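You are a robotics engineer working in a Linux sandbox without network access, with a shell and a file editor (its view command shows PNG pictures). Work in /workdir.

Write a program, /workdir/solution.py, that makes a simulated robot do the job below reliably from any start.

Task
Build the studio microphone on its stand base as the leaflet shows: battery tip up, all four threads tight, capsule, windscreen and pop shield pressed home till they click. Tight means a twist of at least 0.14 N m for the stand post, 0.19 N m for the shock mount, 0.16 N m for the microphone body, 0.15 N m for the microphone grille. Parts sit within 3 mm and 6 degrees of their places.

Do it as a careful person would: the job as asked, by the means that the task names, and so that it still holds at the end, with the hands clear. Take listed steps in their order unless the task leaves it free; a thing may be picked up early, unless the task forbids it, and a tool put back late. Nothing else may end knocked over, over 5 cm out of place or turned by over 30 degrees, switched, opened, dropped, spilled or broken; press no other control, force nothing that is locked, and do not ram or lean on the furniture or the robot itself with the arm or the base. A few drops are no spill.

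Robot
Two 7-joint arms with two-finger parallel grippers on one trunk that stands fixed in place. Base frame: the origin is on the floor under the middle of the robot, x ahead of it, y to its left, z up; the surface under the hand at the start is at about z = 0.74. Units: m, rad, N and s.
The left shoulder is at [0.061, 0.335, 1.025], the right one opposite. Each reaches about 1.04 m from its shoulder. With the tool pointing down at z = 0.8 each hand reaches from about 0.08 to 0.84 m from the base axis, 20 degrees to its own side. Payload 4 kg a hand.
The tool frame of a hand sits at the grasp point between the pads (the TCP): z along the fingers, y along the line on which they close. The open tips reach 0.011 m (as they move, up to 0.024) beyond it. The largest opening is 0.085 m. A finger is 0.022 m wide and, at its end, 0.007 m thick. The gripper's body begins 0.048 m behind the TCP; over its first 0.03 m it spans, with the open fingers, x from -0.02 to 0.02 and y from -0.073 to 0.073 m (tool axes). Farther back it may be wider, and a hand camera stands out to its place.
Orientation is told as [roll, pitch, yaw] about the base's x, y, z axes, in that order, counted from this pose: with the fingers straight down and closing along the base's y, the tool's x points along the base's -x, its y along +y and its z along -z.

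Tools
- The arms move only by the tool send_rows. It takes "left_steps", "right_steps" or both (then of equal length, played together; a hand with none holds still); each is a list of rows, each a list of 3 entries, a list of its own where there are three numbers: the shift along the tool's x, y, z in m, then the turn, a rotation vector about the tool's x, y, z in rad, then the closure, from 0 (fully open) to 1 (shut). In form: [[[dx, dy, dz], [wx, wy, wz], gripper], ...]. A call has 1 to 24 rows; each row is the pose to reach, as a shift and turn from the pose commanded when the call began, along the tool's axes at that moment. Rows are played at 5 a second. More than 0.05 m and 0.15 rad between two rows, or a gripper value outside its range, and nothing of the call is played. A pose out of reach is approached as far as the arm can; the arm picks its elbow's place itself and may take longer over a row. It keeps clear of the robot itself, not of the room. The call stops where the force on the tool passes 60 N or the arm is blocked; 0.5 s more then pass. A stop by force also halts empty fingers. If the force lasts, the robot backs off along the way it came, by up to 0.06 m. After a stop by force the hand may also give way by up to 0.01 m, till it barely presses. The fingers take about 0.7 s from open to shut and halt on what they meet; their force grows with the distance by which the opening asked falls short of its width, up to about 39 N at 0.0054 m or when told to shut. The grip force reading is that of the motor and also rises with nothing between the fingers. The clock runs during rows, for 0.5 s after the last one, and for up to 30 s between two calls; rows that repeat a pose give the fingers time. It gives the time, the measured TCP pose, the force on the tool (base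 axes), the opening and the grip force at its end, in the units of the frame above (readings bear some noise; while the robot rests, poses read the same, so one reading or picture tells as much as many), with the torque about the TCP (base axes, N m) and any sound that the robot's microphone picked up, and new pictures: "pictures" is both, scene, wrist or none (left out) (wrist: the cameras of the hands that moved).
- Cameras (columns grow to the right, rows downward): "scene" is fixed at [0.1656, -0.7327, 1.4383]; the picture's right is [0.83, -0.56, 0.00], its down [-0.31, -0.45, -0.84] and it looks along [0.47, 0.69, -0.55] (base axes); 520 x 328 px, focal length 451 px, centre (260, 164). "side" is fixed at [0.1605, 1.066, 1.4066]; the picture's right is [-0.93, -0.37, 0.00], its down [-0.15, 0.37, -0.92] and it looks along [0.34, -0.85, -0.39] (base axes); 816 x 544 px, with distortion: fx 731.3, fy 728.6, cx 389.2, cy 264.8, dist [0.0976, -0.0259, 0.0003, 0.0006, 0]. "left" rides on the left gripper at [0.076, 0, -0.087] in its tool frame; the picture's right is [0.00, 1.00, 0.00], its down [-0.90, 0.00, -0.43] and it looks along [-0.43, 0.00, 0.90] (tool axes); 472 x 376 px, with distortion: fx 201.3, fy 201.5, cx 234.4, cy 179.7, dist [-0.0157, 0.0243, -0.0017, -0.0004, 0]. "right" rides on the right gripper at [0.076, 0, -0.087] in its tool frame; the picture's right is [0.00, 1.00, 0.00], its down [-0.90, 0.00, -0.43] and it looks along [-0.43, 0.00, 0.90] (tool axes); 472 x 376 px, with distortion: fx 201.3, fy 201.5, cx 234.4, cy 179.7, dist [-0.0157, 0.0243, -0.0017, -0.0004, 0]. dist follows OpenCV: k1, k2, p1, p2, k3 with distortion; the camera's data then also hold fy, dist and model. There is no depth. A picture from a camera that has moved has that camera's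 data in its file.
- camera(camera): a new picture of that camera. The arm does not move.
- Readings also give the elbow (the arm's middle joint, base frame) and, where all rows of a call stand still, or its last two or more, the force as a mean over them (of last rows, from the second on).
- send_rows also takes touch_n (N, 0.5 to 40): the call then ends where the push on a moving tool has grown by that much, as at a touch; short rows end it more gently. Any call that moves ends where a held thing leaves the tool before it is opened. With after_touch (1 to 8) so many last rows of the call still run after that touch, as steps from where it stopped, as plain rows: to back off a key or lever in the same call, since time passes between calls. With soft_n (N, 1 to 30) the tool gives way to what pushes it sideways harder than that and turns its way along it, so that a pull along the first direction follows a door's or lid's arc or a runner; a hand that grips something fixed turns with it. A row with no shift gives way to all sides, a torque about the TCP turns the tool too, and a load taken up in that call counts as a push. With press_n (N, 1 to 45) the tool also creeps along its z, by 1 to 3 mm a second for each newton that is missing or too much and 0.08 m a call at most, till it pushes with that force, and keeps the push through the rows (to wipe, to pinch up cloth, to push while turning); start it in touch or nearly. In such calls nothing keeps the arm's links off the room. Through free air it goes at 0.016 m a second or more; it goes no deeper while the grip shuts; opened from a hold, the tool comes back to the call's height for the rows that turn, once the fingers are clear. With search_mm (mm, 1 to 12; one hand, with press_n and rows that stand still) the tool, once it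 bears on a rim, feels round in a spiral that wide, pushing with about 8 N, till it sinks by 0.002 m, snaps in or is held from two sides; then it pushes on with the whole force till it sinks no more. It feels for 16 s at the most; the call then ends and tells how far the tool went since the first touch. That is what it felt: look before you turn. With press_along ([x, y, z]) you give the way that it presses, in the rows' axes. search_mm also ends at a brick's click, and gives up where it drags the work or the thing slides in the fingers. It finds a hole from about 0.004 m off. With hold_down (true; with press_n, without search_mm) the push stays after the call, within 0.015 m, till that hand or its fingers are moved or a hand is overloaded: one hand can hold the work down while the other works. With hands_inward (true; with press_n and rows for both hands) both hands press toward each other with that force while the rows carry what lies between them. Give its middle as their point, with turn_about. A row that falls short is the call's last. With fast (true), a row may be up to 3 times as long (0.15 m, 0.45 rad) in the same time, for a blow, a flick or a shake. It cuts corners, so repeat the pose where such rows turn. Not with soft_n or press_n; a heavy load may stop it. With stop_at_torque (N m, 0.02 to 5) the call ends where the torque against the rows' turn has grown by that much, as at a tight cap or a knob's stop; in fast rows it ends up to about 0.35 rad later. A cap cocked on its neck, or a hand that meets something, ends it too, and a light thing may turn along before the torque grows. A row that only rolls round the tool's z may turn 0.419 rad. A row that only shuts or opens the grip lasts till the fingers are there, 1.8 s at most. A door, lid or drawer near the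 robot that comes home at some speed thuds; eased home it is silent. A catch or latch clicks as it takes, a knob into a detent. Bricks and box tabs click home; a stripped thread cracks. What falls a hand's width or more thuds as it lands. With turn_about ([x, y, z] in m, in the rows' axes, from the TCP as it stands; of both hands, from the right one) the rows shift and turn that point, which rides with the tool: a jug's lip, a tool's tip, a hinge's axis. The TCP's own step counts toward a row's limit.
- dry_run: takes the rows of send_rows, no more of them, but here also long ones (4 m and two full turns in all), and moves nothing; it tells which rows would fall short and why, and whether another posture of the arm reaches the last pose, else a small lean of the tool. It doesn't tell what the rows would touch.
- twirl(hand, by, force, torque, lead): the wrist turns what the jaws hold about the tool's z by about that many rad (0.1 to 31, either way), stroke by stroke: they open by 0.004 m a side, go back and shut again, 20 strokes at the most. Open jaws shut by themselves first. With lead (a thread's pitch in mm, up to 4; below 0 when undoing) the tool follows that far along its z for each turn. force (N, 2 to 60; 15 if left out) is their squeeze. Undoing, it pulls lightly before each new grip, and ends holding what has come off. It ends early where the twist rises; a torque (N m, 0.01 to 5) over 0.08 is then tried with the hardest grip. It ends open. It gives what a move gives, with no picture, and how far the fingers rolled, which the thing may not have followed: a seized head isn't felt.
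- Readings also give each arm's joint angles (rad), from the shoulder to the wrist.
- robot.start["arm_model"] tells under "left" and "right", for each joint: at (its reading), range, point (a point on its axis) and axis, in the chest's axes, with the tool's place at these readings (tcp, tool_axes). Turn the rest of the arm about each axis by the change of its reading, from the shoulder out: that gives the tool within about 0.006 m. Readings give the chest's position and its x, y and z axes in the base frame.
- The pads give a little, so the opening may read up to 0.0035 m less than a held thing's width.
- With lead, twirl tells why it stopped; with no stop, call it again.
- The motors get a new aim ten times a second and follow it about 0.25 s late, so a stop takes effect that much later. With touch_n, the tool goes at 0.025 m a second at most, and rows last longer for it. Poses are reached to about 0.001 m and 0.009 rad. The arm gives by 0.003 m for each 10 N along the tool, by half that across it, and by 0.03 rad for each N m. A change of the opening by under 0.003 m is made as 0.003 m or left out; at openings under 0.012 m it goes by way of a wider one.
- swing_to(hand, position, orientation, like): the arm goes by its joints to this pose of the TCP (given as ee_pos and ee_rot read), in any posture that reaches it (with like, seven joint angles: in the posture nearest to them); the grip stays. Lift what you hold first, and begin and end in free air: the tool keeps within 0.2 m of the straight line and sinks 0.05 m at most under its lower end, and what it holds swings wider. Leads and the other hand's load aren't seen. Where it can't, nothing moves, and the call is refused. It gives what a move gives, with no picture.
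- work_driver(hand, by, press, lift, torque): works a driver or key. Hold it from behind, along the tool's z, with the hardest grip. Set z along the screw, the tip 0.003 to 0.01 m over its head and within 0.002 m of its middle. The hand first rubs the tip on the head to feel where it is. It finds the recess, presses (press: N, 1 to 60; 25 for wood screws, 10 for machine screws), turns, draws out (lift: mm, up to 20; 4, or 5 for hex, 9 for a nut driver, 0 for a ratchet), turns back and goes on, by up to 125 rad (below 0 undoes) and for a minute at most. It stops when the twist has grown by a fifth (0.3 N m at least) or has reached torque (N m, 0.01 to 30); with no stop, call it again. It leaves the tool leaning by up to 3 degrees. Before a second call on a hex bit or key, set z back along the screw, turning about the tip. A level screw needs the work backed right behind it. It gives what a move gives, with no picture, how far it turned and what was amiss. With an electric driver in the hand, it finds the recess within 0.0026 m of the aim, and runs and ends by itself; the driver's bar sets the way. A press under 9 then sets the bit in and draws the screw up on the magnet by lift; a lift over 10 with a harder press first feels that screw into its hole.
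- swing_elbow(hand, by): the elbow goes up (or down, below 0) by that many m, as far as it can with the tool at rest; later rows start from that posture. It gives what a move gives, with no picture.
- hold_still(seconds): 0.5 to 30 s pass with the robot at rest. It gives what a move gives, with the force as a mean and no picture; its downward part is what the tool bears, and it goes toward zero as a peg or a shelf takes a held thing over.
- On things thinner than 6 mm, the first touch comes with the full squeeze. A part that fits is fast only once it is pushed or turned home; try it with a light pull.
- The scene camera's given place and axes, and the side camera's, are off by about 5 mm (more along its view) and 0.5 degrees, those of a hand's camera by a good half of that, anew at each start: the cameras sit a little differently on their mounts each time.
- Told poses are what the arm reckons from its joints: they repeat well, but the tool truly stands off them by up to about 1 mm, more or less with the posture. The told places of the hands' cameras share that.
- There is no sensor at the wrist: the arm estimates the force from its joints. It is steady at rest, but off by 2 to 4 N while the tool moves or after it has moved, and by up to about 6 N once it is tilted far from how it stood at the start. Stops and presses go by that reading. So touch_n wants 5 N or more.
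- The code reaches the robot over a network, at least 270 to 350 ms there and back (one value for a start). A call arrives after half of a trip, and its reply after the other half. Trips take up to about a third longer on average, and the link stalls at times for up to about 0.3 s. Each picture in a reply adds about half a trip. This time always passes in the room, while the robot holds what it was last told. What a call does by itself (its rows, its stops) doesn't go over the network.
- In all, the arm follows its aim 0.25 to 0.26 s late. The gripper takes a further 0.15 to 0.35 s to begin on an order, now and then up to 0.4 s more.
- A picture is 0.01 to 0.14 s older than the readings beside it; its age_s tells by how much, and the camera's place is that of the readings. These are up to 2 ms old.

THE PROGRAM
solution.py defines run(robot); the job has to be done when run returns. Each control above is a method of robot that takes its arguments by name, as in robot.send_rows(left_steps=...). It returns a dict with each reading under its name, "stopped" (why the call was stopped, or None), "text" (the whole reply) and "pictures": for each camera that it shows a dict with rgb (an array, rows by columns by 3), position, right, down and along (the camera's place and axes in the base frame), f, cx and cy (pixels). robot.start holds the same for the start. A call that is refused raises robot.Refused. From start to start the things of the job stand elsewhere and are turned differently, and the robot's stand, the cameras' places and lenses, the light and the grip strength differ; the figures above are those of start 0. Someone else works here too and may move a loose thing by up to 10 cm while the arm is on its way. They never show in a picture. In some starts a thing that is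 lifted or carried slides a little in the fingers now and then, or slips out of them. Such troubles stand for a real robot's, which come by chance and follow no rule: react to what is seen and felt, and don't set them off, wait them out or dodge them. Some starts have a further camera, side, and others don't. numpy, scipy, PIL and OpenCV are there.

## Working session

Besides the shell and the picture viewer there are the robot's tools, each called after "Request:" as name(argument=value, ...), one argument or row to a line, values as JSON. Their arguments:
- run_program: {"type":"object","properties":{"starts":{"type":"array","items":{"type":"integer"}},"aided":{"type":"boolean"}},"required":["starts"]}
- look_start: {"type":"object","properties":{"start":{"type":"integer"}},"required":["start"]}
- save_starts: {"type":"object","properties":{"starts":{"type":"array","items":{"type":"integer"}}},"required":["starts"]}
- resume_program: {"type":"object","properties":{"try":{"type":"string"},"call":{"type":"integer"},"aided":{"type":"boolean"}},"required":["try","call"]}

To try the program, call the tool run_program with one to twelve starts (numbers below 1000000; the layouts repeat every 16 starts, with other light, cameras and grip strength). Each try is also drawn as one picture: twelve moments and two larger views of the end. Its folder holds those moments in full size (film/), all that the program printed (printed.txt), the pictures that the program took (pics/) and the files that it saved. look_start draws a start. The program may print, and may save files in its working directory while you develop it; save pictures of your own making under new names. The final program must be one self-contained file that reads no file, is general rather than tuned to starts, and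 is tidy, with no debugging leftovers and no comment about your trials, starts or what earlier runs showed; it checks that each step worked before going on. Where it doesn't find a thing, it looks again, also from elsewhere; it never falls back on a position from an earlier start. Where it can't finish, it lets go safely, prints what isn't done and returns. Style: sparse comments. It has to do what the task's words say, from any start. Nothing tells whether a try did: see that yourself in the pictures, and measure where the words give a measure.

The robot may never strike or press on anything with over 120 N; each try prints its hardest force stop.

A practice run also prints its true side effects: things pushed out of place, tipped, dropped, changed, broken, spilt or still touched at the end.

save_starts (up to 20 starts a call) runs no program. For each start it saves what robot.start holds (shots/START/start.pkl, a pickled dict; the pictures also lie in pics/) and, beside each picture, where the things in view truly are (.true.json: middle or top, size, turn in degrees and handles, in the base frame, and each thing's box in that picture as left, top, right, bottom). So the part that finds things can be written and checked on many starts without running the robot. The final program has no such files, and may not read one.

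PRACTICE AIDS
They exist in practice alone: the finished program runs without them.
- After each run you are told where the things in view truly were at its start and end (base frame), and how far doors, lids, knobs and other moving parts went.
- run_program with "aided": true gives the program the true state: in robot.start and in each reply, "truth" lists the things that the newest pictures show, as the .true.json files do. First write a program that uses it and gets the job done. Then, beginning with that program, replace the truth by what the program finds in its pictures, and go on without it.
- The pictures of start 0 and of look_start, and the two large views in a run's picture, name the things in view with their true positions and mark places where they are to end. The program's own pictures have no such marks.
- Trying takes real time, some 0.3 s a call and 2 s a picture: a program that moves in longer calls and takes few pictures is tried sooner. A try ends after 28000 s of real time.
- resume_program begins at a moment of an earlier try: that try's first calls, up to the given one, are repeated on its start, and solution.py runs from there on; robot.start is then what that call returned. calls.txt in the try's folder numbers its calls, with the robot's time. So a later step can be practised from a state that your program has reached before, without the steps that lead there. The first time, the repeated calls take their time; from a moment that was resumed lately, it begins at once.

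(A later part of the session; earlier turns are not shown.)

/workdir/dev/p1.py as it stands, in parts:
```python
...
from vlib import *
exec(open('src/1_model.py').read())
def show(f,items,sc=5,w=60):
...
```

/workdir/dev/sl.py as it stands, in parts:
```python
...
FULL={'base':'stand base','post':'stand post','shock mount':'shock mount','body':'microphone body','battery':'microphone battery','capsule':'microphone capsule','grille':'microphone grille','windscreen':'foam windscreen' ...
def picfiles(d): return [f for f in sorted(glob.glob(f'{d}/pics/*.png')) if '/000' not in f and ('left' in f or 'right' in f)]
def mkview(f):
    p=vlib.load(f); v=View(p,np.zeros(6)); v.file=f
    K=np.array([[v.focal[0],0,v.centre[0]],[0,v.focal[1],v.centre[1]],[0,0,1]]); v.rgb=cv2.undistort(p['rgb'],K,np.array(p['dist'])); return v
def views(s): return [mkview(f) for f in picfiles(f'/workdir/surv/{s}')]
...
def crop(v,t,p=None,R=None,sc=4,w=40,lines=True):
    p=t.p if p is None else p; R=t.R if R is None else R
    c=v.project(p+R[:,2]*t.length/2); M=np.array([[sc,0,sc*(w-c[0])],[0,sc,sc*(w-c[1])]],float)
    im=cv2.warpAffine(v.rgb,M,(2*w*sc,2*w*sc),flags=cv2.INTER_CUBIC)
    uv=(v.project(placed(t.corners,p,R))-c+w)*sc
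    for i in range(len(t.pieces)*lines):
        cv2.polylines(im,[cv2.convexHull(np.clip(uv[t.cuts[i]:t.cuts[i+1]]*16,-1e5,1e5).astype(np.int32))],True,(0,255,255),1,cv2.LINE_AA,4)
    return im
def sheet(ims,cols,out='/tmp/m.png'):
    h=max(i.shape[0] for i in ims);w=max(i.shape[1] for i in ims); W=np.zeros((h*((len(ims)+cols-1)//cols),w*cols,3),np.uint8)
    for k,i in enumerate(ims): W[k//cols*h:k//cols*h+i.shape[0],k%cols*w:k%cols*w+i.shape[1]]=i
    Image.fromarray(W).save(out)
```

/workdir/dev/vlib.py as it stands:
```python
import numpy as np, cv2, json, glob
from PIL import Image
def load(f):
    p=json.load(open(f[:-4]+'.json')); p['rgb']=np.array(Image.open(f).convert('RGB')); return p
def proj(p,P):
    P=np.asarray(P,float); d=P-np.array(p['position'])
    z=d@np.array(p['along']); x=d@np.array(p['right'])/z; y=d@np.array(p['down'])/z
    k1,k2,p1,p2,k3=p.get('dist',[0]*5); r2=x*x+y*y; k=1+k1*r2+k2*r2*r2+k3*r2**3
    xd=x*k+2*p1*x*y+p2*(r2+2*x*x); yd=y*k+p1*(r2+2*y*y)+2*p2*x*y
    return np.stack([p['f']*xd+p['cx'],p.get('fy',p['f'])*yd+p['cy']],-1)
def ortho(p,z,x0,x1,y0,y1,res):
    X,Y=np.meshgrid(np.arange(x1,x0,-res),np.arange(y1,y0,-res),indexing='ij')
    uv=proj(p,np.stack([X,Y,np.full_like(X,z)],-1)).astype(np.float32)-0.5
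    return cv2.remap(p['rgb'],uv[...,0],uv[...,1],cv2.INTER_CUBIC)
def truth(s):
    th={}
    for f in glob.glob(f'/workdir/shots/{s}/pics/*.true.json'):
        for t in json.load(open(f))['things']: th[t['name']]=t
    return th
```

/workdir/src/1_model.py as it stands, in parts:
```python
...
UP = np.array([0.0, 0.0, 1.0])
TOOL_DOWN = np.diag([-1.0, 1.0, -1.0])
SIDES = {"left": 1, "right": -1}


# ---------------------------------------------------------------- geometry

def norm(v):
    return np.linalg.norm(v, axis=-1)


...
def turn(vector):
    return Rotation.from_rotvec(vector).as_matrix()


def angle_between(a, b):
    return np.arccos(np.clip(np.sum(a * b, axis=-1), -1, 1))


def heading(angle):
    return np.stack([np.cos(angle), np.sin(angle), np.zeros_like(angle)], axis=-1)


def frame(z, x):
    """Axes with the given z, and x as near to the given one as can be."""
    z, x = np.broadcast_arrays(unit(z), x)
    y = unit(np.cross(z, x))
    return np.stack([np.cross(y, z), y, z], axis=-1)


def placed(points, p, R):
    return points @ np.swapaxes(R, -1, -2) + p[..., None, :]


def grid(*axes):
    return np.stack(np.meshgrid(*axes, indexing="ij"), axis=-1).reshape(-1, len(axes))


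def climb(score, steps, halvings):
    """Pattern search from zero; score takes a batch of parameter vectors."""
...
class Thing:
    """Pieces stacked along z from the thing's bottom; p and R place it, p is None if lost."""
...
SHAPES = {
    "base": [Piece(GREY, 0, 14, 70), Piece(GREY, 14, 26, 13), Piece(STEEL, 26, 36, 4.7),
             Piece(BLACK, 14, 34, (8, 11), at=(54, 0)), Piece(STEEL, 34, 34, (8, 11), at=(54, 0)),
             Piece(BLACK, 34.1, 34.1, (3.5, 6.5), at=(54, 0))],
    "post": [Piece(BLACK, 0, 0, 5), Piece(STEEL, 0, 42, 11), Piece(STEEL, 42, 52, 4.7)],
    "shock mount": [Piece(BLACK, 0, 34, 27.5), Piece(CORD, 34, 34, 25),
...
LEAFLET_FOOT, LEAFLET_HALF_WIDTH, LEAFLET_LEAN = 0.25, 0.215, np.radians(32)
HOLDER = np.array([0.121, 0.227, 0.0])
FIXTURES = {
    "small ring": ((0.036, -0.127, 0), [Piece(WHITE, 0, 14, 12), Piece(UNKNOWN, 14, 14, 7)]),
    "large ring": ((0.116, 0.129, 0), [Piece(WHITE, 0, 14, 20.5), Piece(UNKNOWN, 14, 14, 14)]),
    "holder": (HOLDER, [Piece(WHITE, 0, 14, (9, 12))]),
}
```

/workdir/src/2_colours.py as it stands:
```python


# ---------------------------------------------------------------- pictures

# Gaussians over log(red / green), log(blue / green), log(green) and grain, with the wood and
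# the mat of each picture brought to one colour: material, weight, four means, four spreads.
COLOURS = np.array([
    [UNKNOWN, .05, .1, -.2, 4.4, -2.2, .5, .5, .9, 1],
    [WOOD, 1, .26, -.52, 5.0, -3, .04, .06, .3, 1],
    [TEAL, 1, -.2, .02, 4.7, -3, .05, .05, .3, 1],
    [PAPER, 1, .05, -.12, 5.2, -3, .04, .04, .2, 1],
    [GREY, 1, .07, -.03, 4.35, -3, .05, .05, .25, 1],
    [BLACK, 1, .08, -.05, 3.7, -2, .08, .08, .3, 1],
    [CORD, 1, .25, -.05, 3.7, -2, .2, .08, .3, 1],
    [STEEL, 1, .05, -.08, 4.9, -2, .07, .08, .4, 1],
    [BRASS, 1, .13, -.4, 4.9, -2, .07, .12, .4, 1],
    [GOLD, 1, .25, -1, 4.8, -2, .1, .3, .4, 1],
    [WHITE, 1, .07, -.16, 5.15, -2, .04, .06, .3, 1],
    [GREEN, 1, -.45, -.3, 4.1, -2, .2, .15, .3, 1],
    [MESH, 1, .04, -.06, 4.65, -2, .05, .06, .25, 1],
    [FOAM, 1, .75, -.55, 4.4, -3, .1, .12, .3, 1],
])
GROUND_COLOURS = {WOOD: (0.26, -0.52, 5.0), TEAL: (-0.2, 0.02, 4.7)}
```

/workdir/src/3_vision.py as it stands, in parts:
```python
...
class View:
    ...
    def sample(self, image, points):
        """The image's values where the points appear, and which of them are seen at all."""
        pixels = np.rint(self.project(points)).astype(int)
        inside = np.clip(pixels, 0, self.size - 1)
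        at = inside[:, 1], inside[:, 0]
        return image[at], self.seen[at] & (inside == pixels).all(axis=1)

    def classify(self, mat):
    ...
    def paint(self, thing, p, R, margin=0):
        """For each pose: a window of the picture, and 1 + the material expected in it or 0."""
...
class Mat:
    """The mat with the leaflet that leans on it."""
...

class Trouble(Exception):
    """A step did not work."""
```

View /tmp/m.png

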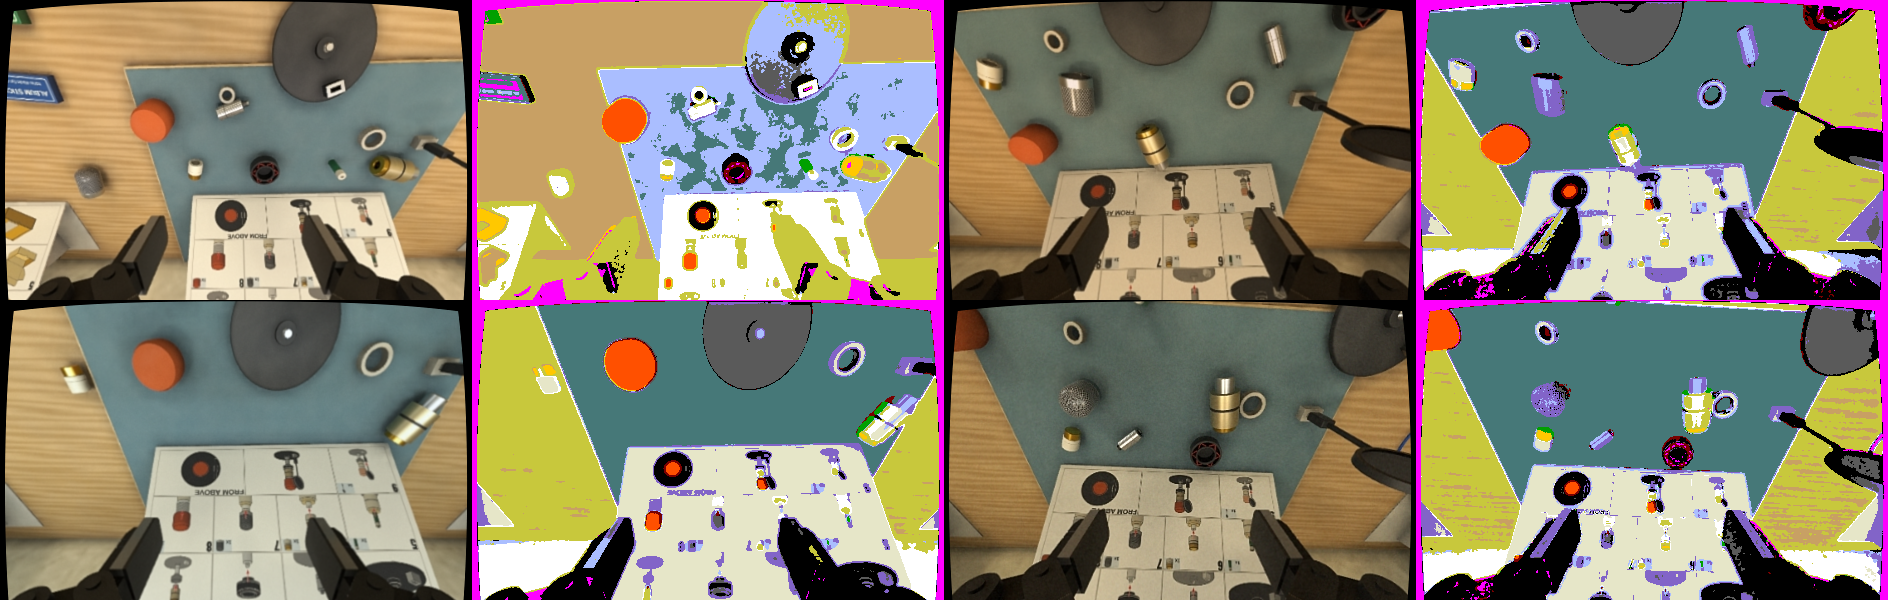

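```bash
cd /workdir && python - <<'E'
s=open('src/2_colours.py').read()
s=s[:s.index('COLOURS = ')]+'''COLOURS = np.array([
    [UNKNOWN, .05, .05, -.1, 4.4, -2.2, .5, .5, .9, 1],
    [WOOD, 1, .18, -.38, 4.9, -3, .03, .05, .3, 1],
    [TEAL, 1, -.19, .02, 4.69, -3, .04, .04, .3, 1],
    [PAPER, 1, 0, -.08, 5.2, -3, .03, .03, .2, 1],
    [GREY, 1, 0, 0, 4.3, -3, .04, .04, .25, 1],
    [BLACK, 1, 0, -.02, 3.6, -2, .08, .08, .3, 1],
    [CORD, 1, .2, 0, 3.7, -2, .2, .08, .3, 1],
    [STEEL, 1, -.02, -.04, 4.9, -2, .07, .08, .4, 1],
    [BRASS, 1, .05, -.33, 4.9, -2, .07, .12, .4, 1],
    [GOLD, 1, .15, -.9, 4.8, -2, .1, .3, .4, 1],
    [WHITE, 1, 0, -.1, 5.1, -2, .04, .06, .3, 1],
    [GREEN, 1, -.5, -.25, 4.1, -2, .2, .15, .3, 1],
    [MESH, 1, -.03, -.02, 4.6, -2, .05, .06, .25, 1],
    [FOAM, 1, .7, -.45, 4.4, -3, .1, .12, .3, 1],
])
GROUND_COLOURS = {WOOD: (0.18, -0.38, 4.9), TEAL: (-0.19, 0.02, 4.69)}
'''
open('src/2_colours.py','w').write(s)
s=open('src/3_vision.py').read()
s=s[:s.index('\n\nclass Trouble')]
open('src/3_vision.py','w').write(s)
s=open('src/1_model.py').read()
s=s.replace('''SIDES = {"left": 1, "right": -1}
''','''SIDES = {"left": 1, "right": -1}


class Trouble(Exception):
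    """A step did not work."""
''')
open('src/1_model.py','w').write(s)
E
cat > src/4_scene.py <<'E'


class Fit:
    """Scores poses of one thing by how much better they explain the pictures than its absence."""

    def __init__(self, scene, thing, views):
        self.mat, self.thing, self.views, self.gains = scene.mat, thing, views, []
        for view in views:
            expected, taken = view.ground.copy(), np.zeros_like(view.seen)
            for other in sorted(scene.things(thing), key=lambda t: -norm(t.middle - view.p)):
                (window, labels), = view.paint(other, other.p[None], other.R[None])
                expected[window][labels > 0] = labels[labels > 0] - 1
                taken[window] |= labels > 0
            gain = np.zeros((*taken.shape, FOAM + 3), np.float32)
            gain[..., 1:-1] = view.odds - np.take_along_axis(view.odds, expected[..., None], 2)
            gain[..., -1] = -gain.max(axis=2)
            gain[taken] = np.maximum(gain[taken], 0) / 2
            gain[~view.seen] = 0
            self.gains.append(gain)
        self.index = np.arange(taken.size).reshape(taken.shape) * (FOAM + 3)

    def evidence(self, p, R, rim=False):
        """Summed gain of each pose; with rim, less what is left unexplained just around it."""
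        total = np.zeros(len(p))
        for view, gain in zip(self.views, self.gains):
            for i, (window, labels) in enumerate(view.paint(self.thing, p, R, 4 * rim)):
                if rim and labels.size:
                    near, far = (cv2.dilate(labels, np.ones((n, n), np.uint8)) for n in (3, 9))
                    labels[(far > 0) & (near == 0)] = FOAM + 2
                total[i] += gain.take(self.index[window] + labels).sum()
        return total

    def area(self, p, R):
        """The pixels that the thing would show in all the pictures together."""
        return sum(np.count_nonzero(view.seen[window] & (labels > 0)) for view in self.views
                   for window, labels in view.paint(self.thing, p[None], R[None]))

    def quality(self, p, R):
        return self.evidence(p[None], R[None], rim=True)[0] / (self.area(p, R) + 100)

    def settle(self, p, R):
        points = placed(self.thing.skin, p, R)
        return p - UP * (points[..., 2] - self.mat.height(points)).min(axis=-1)[..., None]

    def refine(self, p, R, step=0.004, halvings=3):
        thing = self.thing
        centre = UP * thing.length / 2
        if thing.round:
            R = frame(R[:, 2], UP + [0.01, 0.003, 0])
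        middle, area = p + R @ centre, self.area(p, R) + 100
        lever = max(thing.length / 2, thing.radius)

        def poses(changes):
            changes = np.pad(changes, ((0, 0), (0, thing.round)))
            turned = R @ turn(changes[:, 3:] / lever)
            rest = self.settle(middle + changes[:, :3] - turned @ centre, turned)
            return rest + UP * changes[:, 2:3], turned

        def score(changes):
            ps, Rs = poses(changes)
            height = (ps + Rs @ centre)[:, 2] + 2 * np.abs(changes[:, 2])
            return self.evidence(ps, Rs) / area - 25 * height

        best, _ = climb(score, [step] * (6 - thing.round), halvings)
        ps, Rs = poses(best[None])
        return ps[0], Rs[0]

    def postures(self):
        around = np.linspace(0, 2 * np.pi, 16, endpoint=False)
        if self.thing.name == "base":
            return turn(UP * around[:, None])
        lying = frame(heading(around), UP)
        return np.concatenate([lying, [np.eye(3), TOOL_DOWN]]) if self.thing.round else lying

    def spots(self, cue, count=6):
        """Places on the desk where the pictures agree on a blob of the cue's size and colour."""
        along, across = np.arange(-0.27, LEAFLET_FOOT + 0.1, 0.005), np.arange(-0.6, 0.6, 0.005)
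        cells = placed(grid(along, across, [0]), self.mat.p, self.mat.R)
        cells[:, 2] = self.mat.height(cells) + 1.4 * cue.half.min()
        own = [1 + piece.material for piece in self.thing.solids]
        votes, voters = np.zeros(len(cells)), np.zeros(len(cells))
        for view, gain in zip(self.views, self.gains):
            values, seen = view.sample(gain, cells)
            votes += seen * np.maximum(values[:, own].max(axis=1) + values[:, 1 + cue.material], 0)
            voters += seen
        votes = (votes / (voters + 0.5)).reshape(len(along), -1)
        blur = 0.7 * cue.half[0] / 0.005
        blobs = cv2.GaussianBlur(votes, (0, 0), blur) - cv2.GaussianBlur(votes, (0, 0), 2.5 * blur)
        peaks = np.flatnonzero(blobs == cv2.dilate(blobs, np.ones((5, 5), np.uint8)))
        return cells[peaks[np.argsort(-blobs.flat[peaks])[:count]]]

    def search(self):
        """The best fits anywhere on the desk, as (p, R), the best one first."""
        cue = max(self.thing.solids, key=lambda piece: piece.half[0] * piece.half[1:].max())
        turns, starts = self.postures(), []
        for spot in self.spots(cue):
            ps = self.settle(spot - turns @ cue.centre, turns)
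            scores = self.evidence(ps, turns, rim=True)
            starts += [(scores[i], ps[i], turns[i]) for i in np.argsort(-scores)[:3]]
        starts.sort(key=lambda start: -start[0])
        fits = [self.refine(p, R, 0.006, 1) for _, p, R in starts[:6]]
        return self.choose([self.refine(*pose) for pose in self.variants(*self.choose(fits))])

    def variants(self, p, R):
        """The pose, and others that look much like it."""
        if self.thing.name == "base":
            turns = R @ turn(UP * np.linspace(0, 2 * np.pi, 48)[:, None])
            return [(p, turns[self.evidence(np.tile(p, (48, 1)), turns).argmax()])]
        if self.thing.round:
            return [(p, R), (p + R[:, 2] * self.thing.length, R @ TOOL_DOWN)]
        return [(p, R)]

    def choose(self, poses):
        return poses[self.evidence(*map(np.array, zip(*poses)), rim=True).argmax()]


class Scene:
    """What is known of the desk: the mat, what is fixed on it, and the parts."""

    def __init__(self, views):
        self.mat = Mat(views)
        self.parts = {name: Thing(name, pieces) for name, pieces in SHAPES.items()}
        self.fixtures = []
        for name, (place, pieces) in FIXTURES.items():
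            fixture = Thing(name, pieces)
            fixture.p, fixture.R = self.mat.p + self.mat.R @ place, self.mat.R
            self.fixtures.append(fixture)

    def things(self, apart_from=None):
        return [thing for thing in (*self.fixtures, *self.parts.values())
                if thing is not apart_from and thing.p is not None]
E
cat > dev/t2.py <<'E'
from sl import *
ORDER=['pop shield','base','windscreen','shock mount','body','grille','capsule','battery','post']
def survey(s,V=None):
    V=V or views(s); sc=Scene(V); Q={}
    for v in V: v.classify(sc.mat)
    for n in ORDER:
        t=sc.parts[n]; f=Fit(sc,t,V)
        t.p,t.R=f.refine(sc.mat.p+sc.mat.R@HOLDER,sc.mat.R) if n=='pop shield' else f.search()
    for n in ORDER:
        t=sc.parts[n]; f=Fit(sc,t,V); t.p,t.R=f.refine(t.p,t.R,.002,2); Q[n]=f.quality(t.p,t.R)
    return sc,V,Q
def job(s):
    cv2.setNumThreads(1)
    t0=time.time(); sc,V,Q=survey(s); T=vlib.truth(s); o=[]
    for n in ORDER:
        t=sc.parts[n]; tr=T[FULL[n]]; e=(t.middle-tr['centre'])*1e3; tilt=np.degrees(angle_between(t.axis,UP))
        o.append('%4.0f%s%4.0f %.1f'%(norm(e),'*' if norm(e)>5 or abs(tilt-tr['tilt'])>10 else ' ',tilt-tr['tilt'],Q[n]))
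    pickle.dump({n:(t.p,t.R) for n,t in sc.parts.items()},open(f'dev/fit{s}.pkl','wb'))
    return '%2d %2.0fs '%(s,time.time()-t0)+'|'.join(o)
if __name__=='__main__':
    import multiprocessing as mp
    print('       '+'|'.join('%13s'%n for n in ORDER))
    with mp.Pool(2) as P:
        for l in P.imap(job,[int(a) for a in sys.argv[1:]] or range(16)): print(l,flush=True)
E
export OMP_NUM_THREADS=1 OPENBLAS_NUM_THREADS=1; python dev/t2.py
```

```text
          pop shield|         base|   windscreen|  shock mount|         body|       grille|      capsule|      battery|         post
 0  5s    2    0 2.4|   2   -4 3.0|   5* 180 3.1|   3    0 2.0|   1   -1 2.3|   6* -17 1.4|   3    0 2.0|   1    2 2.1|   2    0 1.4
 1  5s    2    0 1.1|   7*  -2 3.0|   2    0 3.1|   6*   3 1.7|   3   -2 1.7|   6*  -3 1.9|   5*  -8 1.6|   2    5 0.9| 408*   0 2.1
 2  5s    2    1 2.2|   3    0 2.9|   9*  76 2.8|   2    0 1.6|   2   -2 1.6|   4    0 2.1|   3    0 1.9|   3    2 1.2|   7* -12 0.4
 3  4s    1   -0 2.2|   1    0 3.0|   6* 180 3.0|   3    7 1.4|   5*  10 1.6|  11* -32 1.5|   2   -2 1.7|   3    2 1.8|   8* -12 1.0
 4  5s    1    0 1.5|   4    1 3.2|   3* 180 3.0|   3    2 2.2|   4   -4 2.2|   3   -6 2.2|   4   -6 2.0|   4    2 2.1|   5   -9 1.1
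 5  5s    4    0 2.2|   3    0 3.2|   4* 180 3.1|   2    0 1.9|   6*   1 1.5| 985* -79 0.5|   4* -14 1.6|   2    0 1.5|   4    1 0.5
 6  5s    2    0 1.5|   2    0 3.1|   1    0 2.9|   4    4 1.9|   3    1 2.2|   6*  -6 2.2|   3    2 1.9|   1    0 2.1|   3    1 1.4
 7  5s    4    0 2.3|   6*  -4 3.1|   6*   0 3.1|   2    0 1.3|   8*  -1 2.3|   9*  -1 1.8|   8*   0 1.4|   7*   2 1.9|   7*  -0 1.5
 8  5s    2   -0 2.4|   4   -7 3.2|   6*   0 3.0|   4    0 1.7|   5*   1 2.2|   2   -2 2.3|   4   -5 1.9|   3    5 1.1|   4    4 1.5
 9  5s    4    0 2.4|   3    0 3.2|   2    0 3.2|   5*   9 1.6|   6*  -1 1.9|   3    1 1.9|   3    2 2.3|   2   -1 2.2|   5    8 1.1
10  5s    2    1 2.3|   1    0 3.3|   1    0 3.3|   3    0 1.8|   2    3 1.7|   4* -10 1.9|   2    2 1.5|   2    1 1.1|   2   -2 1.2
11  6s    3   -1 2.2|   2    0 2.9|   2    0 2.5|   3    0 1.8|   7*  -1 1.4|   1    1 1.9|   3   -0 1.3|   4    6 1.0| 902*  41 -0.1
12  6s    2    0 2.5|   3    0 3.1|   6* 180 3.2|   2    0 2.0|   3    2 1.8|   2   -3 2.1|   3   -7 2.2|   3    1 2.2|   5*  -2 1.1
13  6s    1   -0 2.3|   4    3 3.0|   3    0 3.3|   2    0 1.9|   3   -5 2.2|   4*  13 2.0|   4   -8 2.5| 390* 155 1.0|   3    8 1.1
14  6s    3   -1 2.5|   3    0 2.9|   5    0 3.0| 417* 110 1.7|   3   -1 2.3|   4   -2 2.2|   6*  -7 1.9| 202* 134 0.9|   1   -0 0.7
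15  6s    5   -0 2.1|   6*   0 3.0|   4   -2 3.4|   5*   0 1.9|   6*  -0 2.1|  13*  75 1.1|   6* -10 2.0|   5*   1 1.2|   6*  34 0.1
```

```bash
cd /workdir && cat > dev/label.py <<'E'
"""truth-anchored poses + per-camera calibration -> dev/lab{s}.pkl"""
from sl import *
from t2 import ORDER
def move_cams(V,base,c):
    for v,(p,R) in zip(V,base): v.p=p+R@c[:3]; v.R=R@turn(c[3:])
def job(s):
    cv2.setNumThreads(1)
    V=views(s); sc=Scene(V); T=vlib.truth(s)
    extra={0:'runs/003_start0',8:'runs/020_start8'}.get(s)
    if extra: V+=[mkview(f) for f in picfiles(extra)][:8]
    for v in V: v.classify(sc.mat)
    def orient(n):
        t=sc.parts[n]; tr=T[FULL[n]]; f=Fit(sc,t,V); tl=np.radians(tr['tilt']); c=np.array(tr['centre'])
        az=np.linspace(0,2*np.pi,90,endpoint=False); ax=heading(az)*np.sin(tl)+UP*np.cos(tl)
        x=UP+[.01,.003,0] if t.round else heading(np.radians(tr['yaw']+(90 if n=='pop shield' else -90)))
        R=frame(ax,x); p=c-ax*t.length/2; i=f.evidence(p,R,True).argmax(); t.p,t.R=p[i],R[i]
    for n in ORDER: orient(n)
    cal={}
    for it in range(2):
        for h in('left','right'):
            W=[v for v in V if h in v.file]; base=[(v.p,v.R) for v in W]; F=[Fit(sc,sc.parts[n],W) for n in ORDER if n!='pop shield']
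            w=[(f.area(f.thing.p,f.thing.R)+100)**-.5 for f in F]
            def score(C):
                o=[]
                for c in C: move_cams(W,base,c); o.append(sum(k*f.evidence(f.thing.p[None],f.thing.R[None])[0] for k,f in zip(w,F)))
                return np.array(o)
            c,_=climb(score,[.002]*3+[.005]*3,3); move_cams(W,base,c); cal[h]=cal.get(h,0)+c; del F
        if it==0:
            for n in ORDER: orient(n)
    pickle.dump(dict(cams={v.file:(v.p,v.R) for v in V},parts={n:(t.p,t.R) for n,t in sc.parts.items()},mat=(sc.mat.p,sc.mat.R)),open(f'dev/lab{s}.pkl','wb'))
    return '%2d '%s+' '.join(str((cal[h]*[1e3,1e3,1e3,57,57,57]).round(1)) for h in cal)
def load(s):
    d=pickle.load(open(f'dev/lab{s}.pkl','rb')); V=[mkview(f) for f in d['cams']]; sc=Scene(V[:8])
    for v in V: v.p,v.R=d['cams'][v.file]
    sc=Scene(V[:8])
    for n,(p,R) in d['parts'].items(): sc.parts[n].p,sc.parts[n].R=p,R
    for v in V: v.classify(sc.mat)
    return sc,V
if __name__=='__main__':
    import multiprocessing as mp
    with mp.Pool(2) as P:
        for l in P.imap(job,[int(a) for a in sys.argv[1:]] or range(16)): print(l,flush=True)
E
export OMP_NUM_THREADS=1 OPENBLAS_NUM_THREADS=1; time python dev/label.py; cat > dev/t3.py <<'E'
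from label import *
sc,V=load(8); ims=[]
W=V[8:]
for v,n in zip(W,['post','body','capsule','grille','windscreen','shock mount','battery','base']): ims.append(crop(v,sc.parts[n],sc=5,w=45))
v=W[0]
for t in sc.fixtures[1:]: ims.append(crop(v,t,sc=5,w=45))
for f in picfiles('runs/020_start8')[8:]:
    u=mkview(f); o=[w for w in V if f[-8:] in w.file][0]; d=pickle.load(open('dev/lab8.pkl','rb')); raw=mkview(o.file)
    u.p=u.p+u.R@(raw.R.T@(o.p-raw.p)); u.R=u.R@raw.R.T@o.R; t=sc.parts['pop shield']; t.p=sc.mat.p+sc.mat.R@HOLDER; t.R=sc.mat.R
    a=crop(u,t,sc=3,w=75,p=t.p); t.length=.09; ims.append(crop(u,t,sc=4,w=56)); t.length=.218
sheet(ims,4)
E
python dev/t3.py
```

```text
 0 [-2.5  0.2  4.   0.1 -0.   0.2] [ 0.  -1.2 -3.7  0.1  0.   0.3]
 1 [ 0.5 -3.2  7.9 -0.1  0.6  0.4] [ 1.   0.  -3.3  0.   0.   0.3]
 2 [ 2.2 -2.  -5.8  0.   0.   0. ] [-1.9  0.3  0.2  0.  -0.3 -0.4]
 3 [ 0.8 -2.   3.   0.2  0.2  0.1] [-1.5  0.   2.3  0.  -0.1  0. ]
 4 [ 0.   1.2  4.   0.1  0.1 -0.2] [ 0.2 -0.5  5.8 -0.1 -0.1 -0.3]
 5 [ 1.   0.  -4.   0.1  0.   0. ] [ 0.4 -0.1  5.9 -0.1 -0.3 -0.1]
 6 [-1.  -2.   2.7  0.2  0.   0.6] [ 0.2 -1.   1.2  0.1  0.  -0.1]
 7 [-1.3  0.   3.9  0.   0.   0.4] [ 3.1 -1.3 -1.3  0.5  0.3 -0. ]
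 8 [-1.  -0.2  0.  -0.3  0.3  0. ] [-0.2  2.4  3.4 -0.3 -0.1  0.1]
 9 [ 1.  -2.  -2.4  0.3  0.   0.1] [0.  0.  1.5 0.3 0.  0. ]
10 [ 0.5  1.8  0.7 -0.2  0.   0.1] [-0.2 -2.5  2.5  0.   0.1 -0.1]
11 [-2.  -2.8  2.3  0.3 -0.1  0.2] [ 0.5  1.5 -3.1 -0.3 -0.1  0.3]
12 [ 0.2  0.5  4.4 -0.   0.1  0. ] [-0.  -1.2 -0.5 -0.4  0.3 -0.2]
13 [-0.2  0.   2.1  0.   0.1  0.1] [-1.2 -0.5  3.   0.  -0.2 -0.1]
14 [-0.2  0.   2.  -0.   0.3  0.2] [ 0.9  1.   3.9 -0.3  0.3  0.2]
15 [ 1.2  1.   5.5 -0.1  0.5  0.4] [ 3.8 -0.2  0.  -0.1  0.  -0.3]
real	1m4.180s
user	1m54.587s
sys	0m8.443s
```

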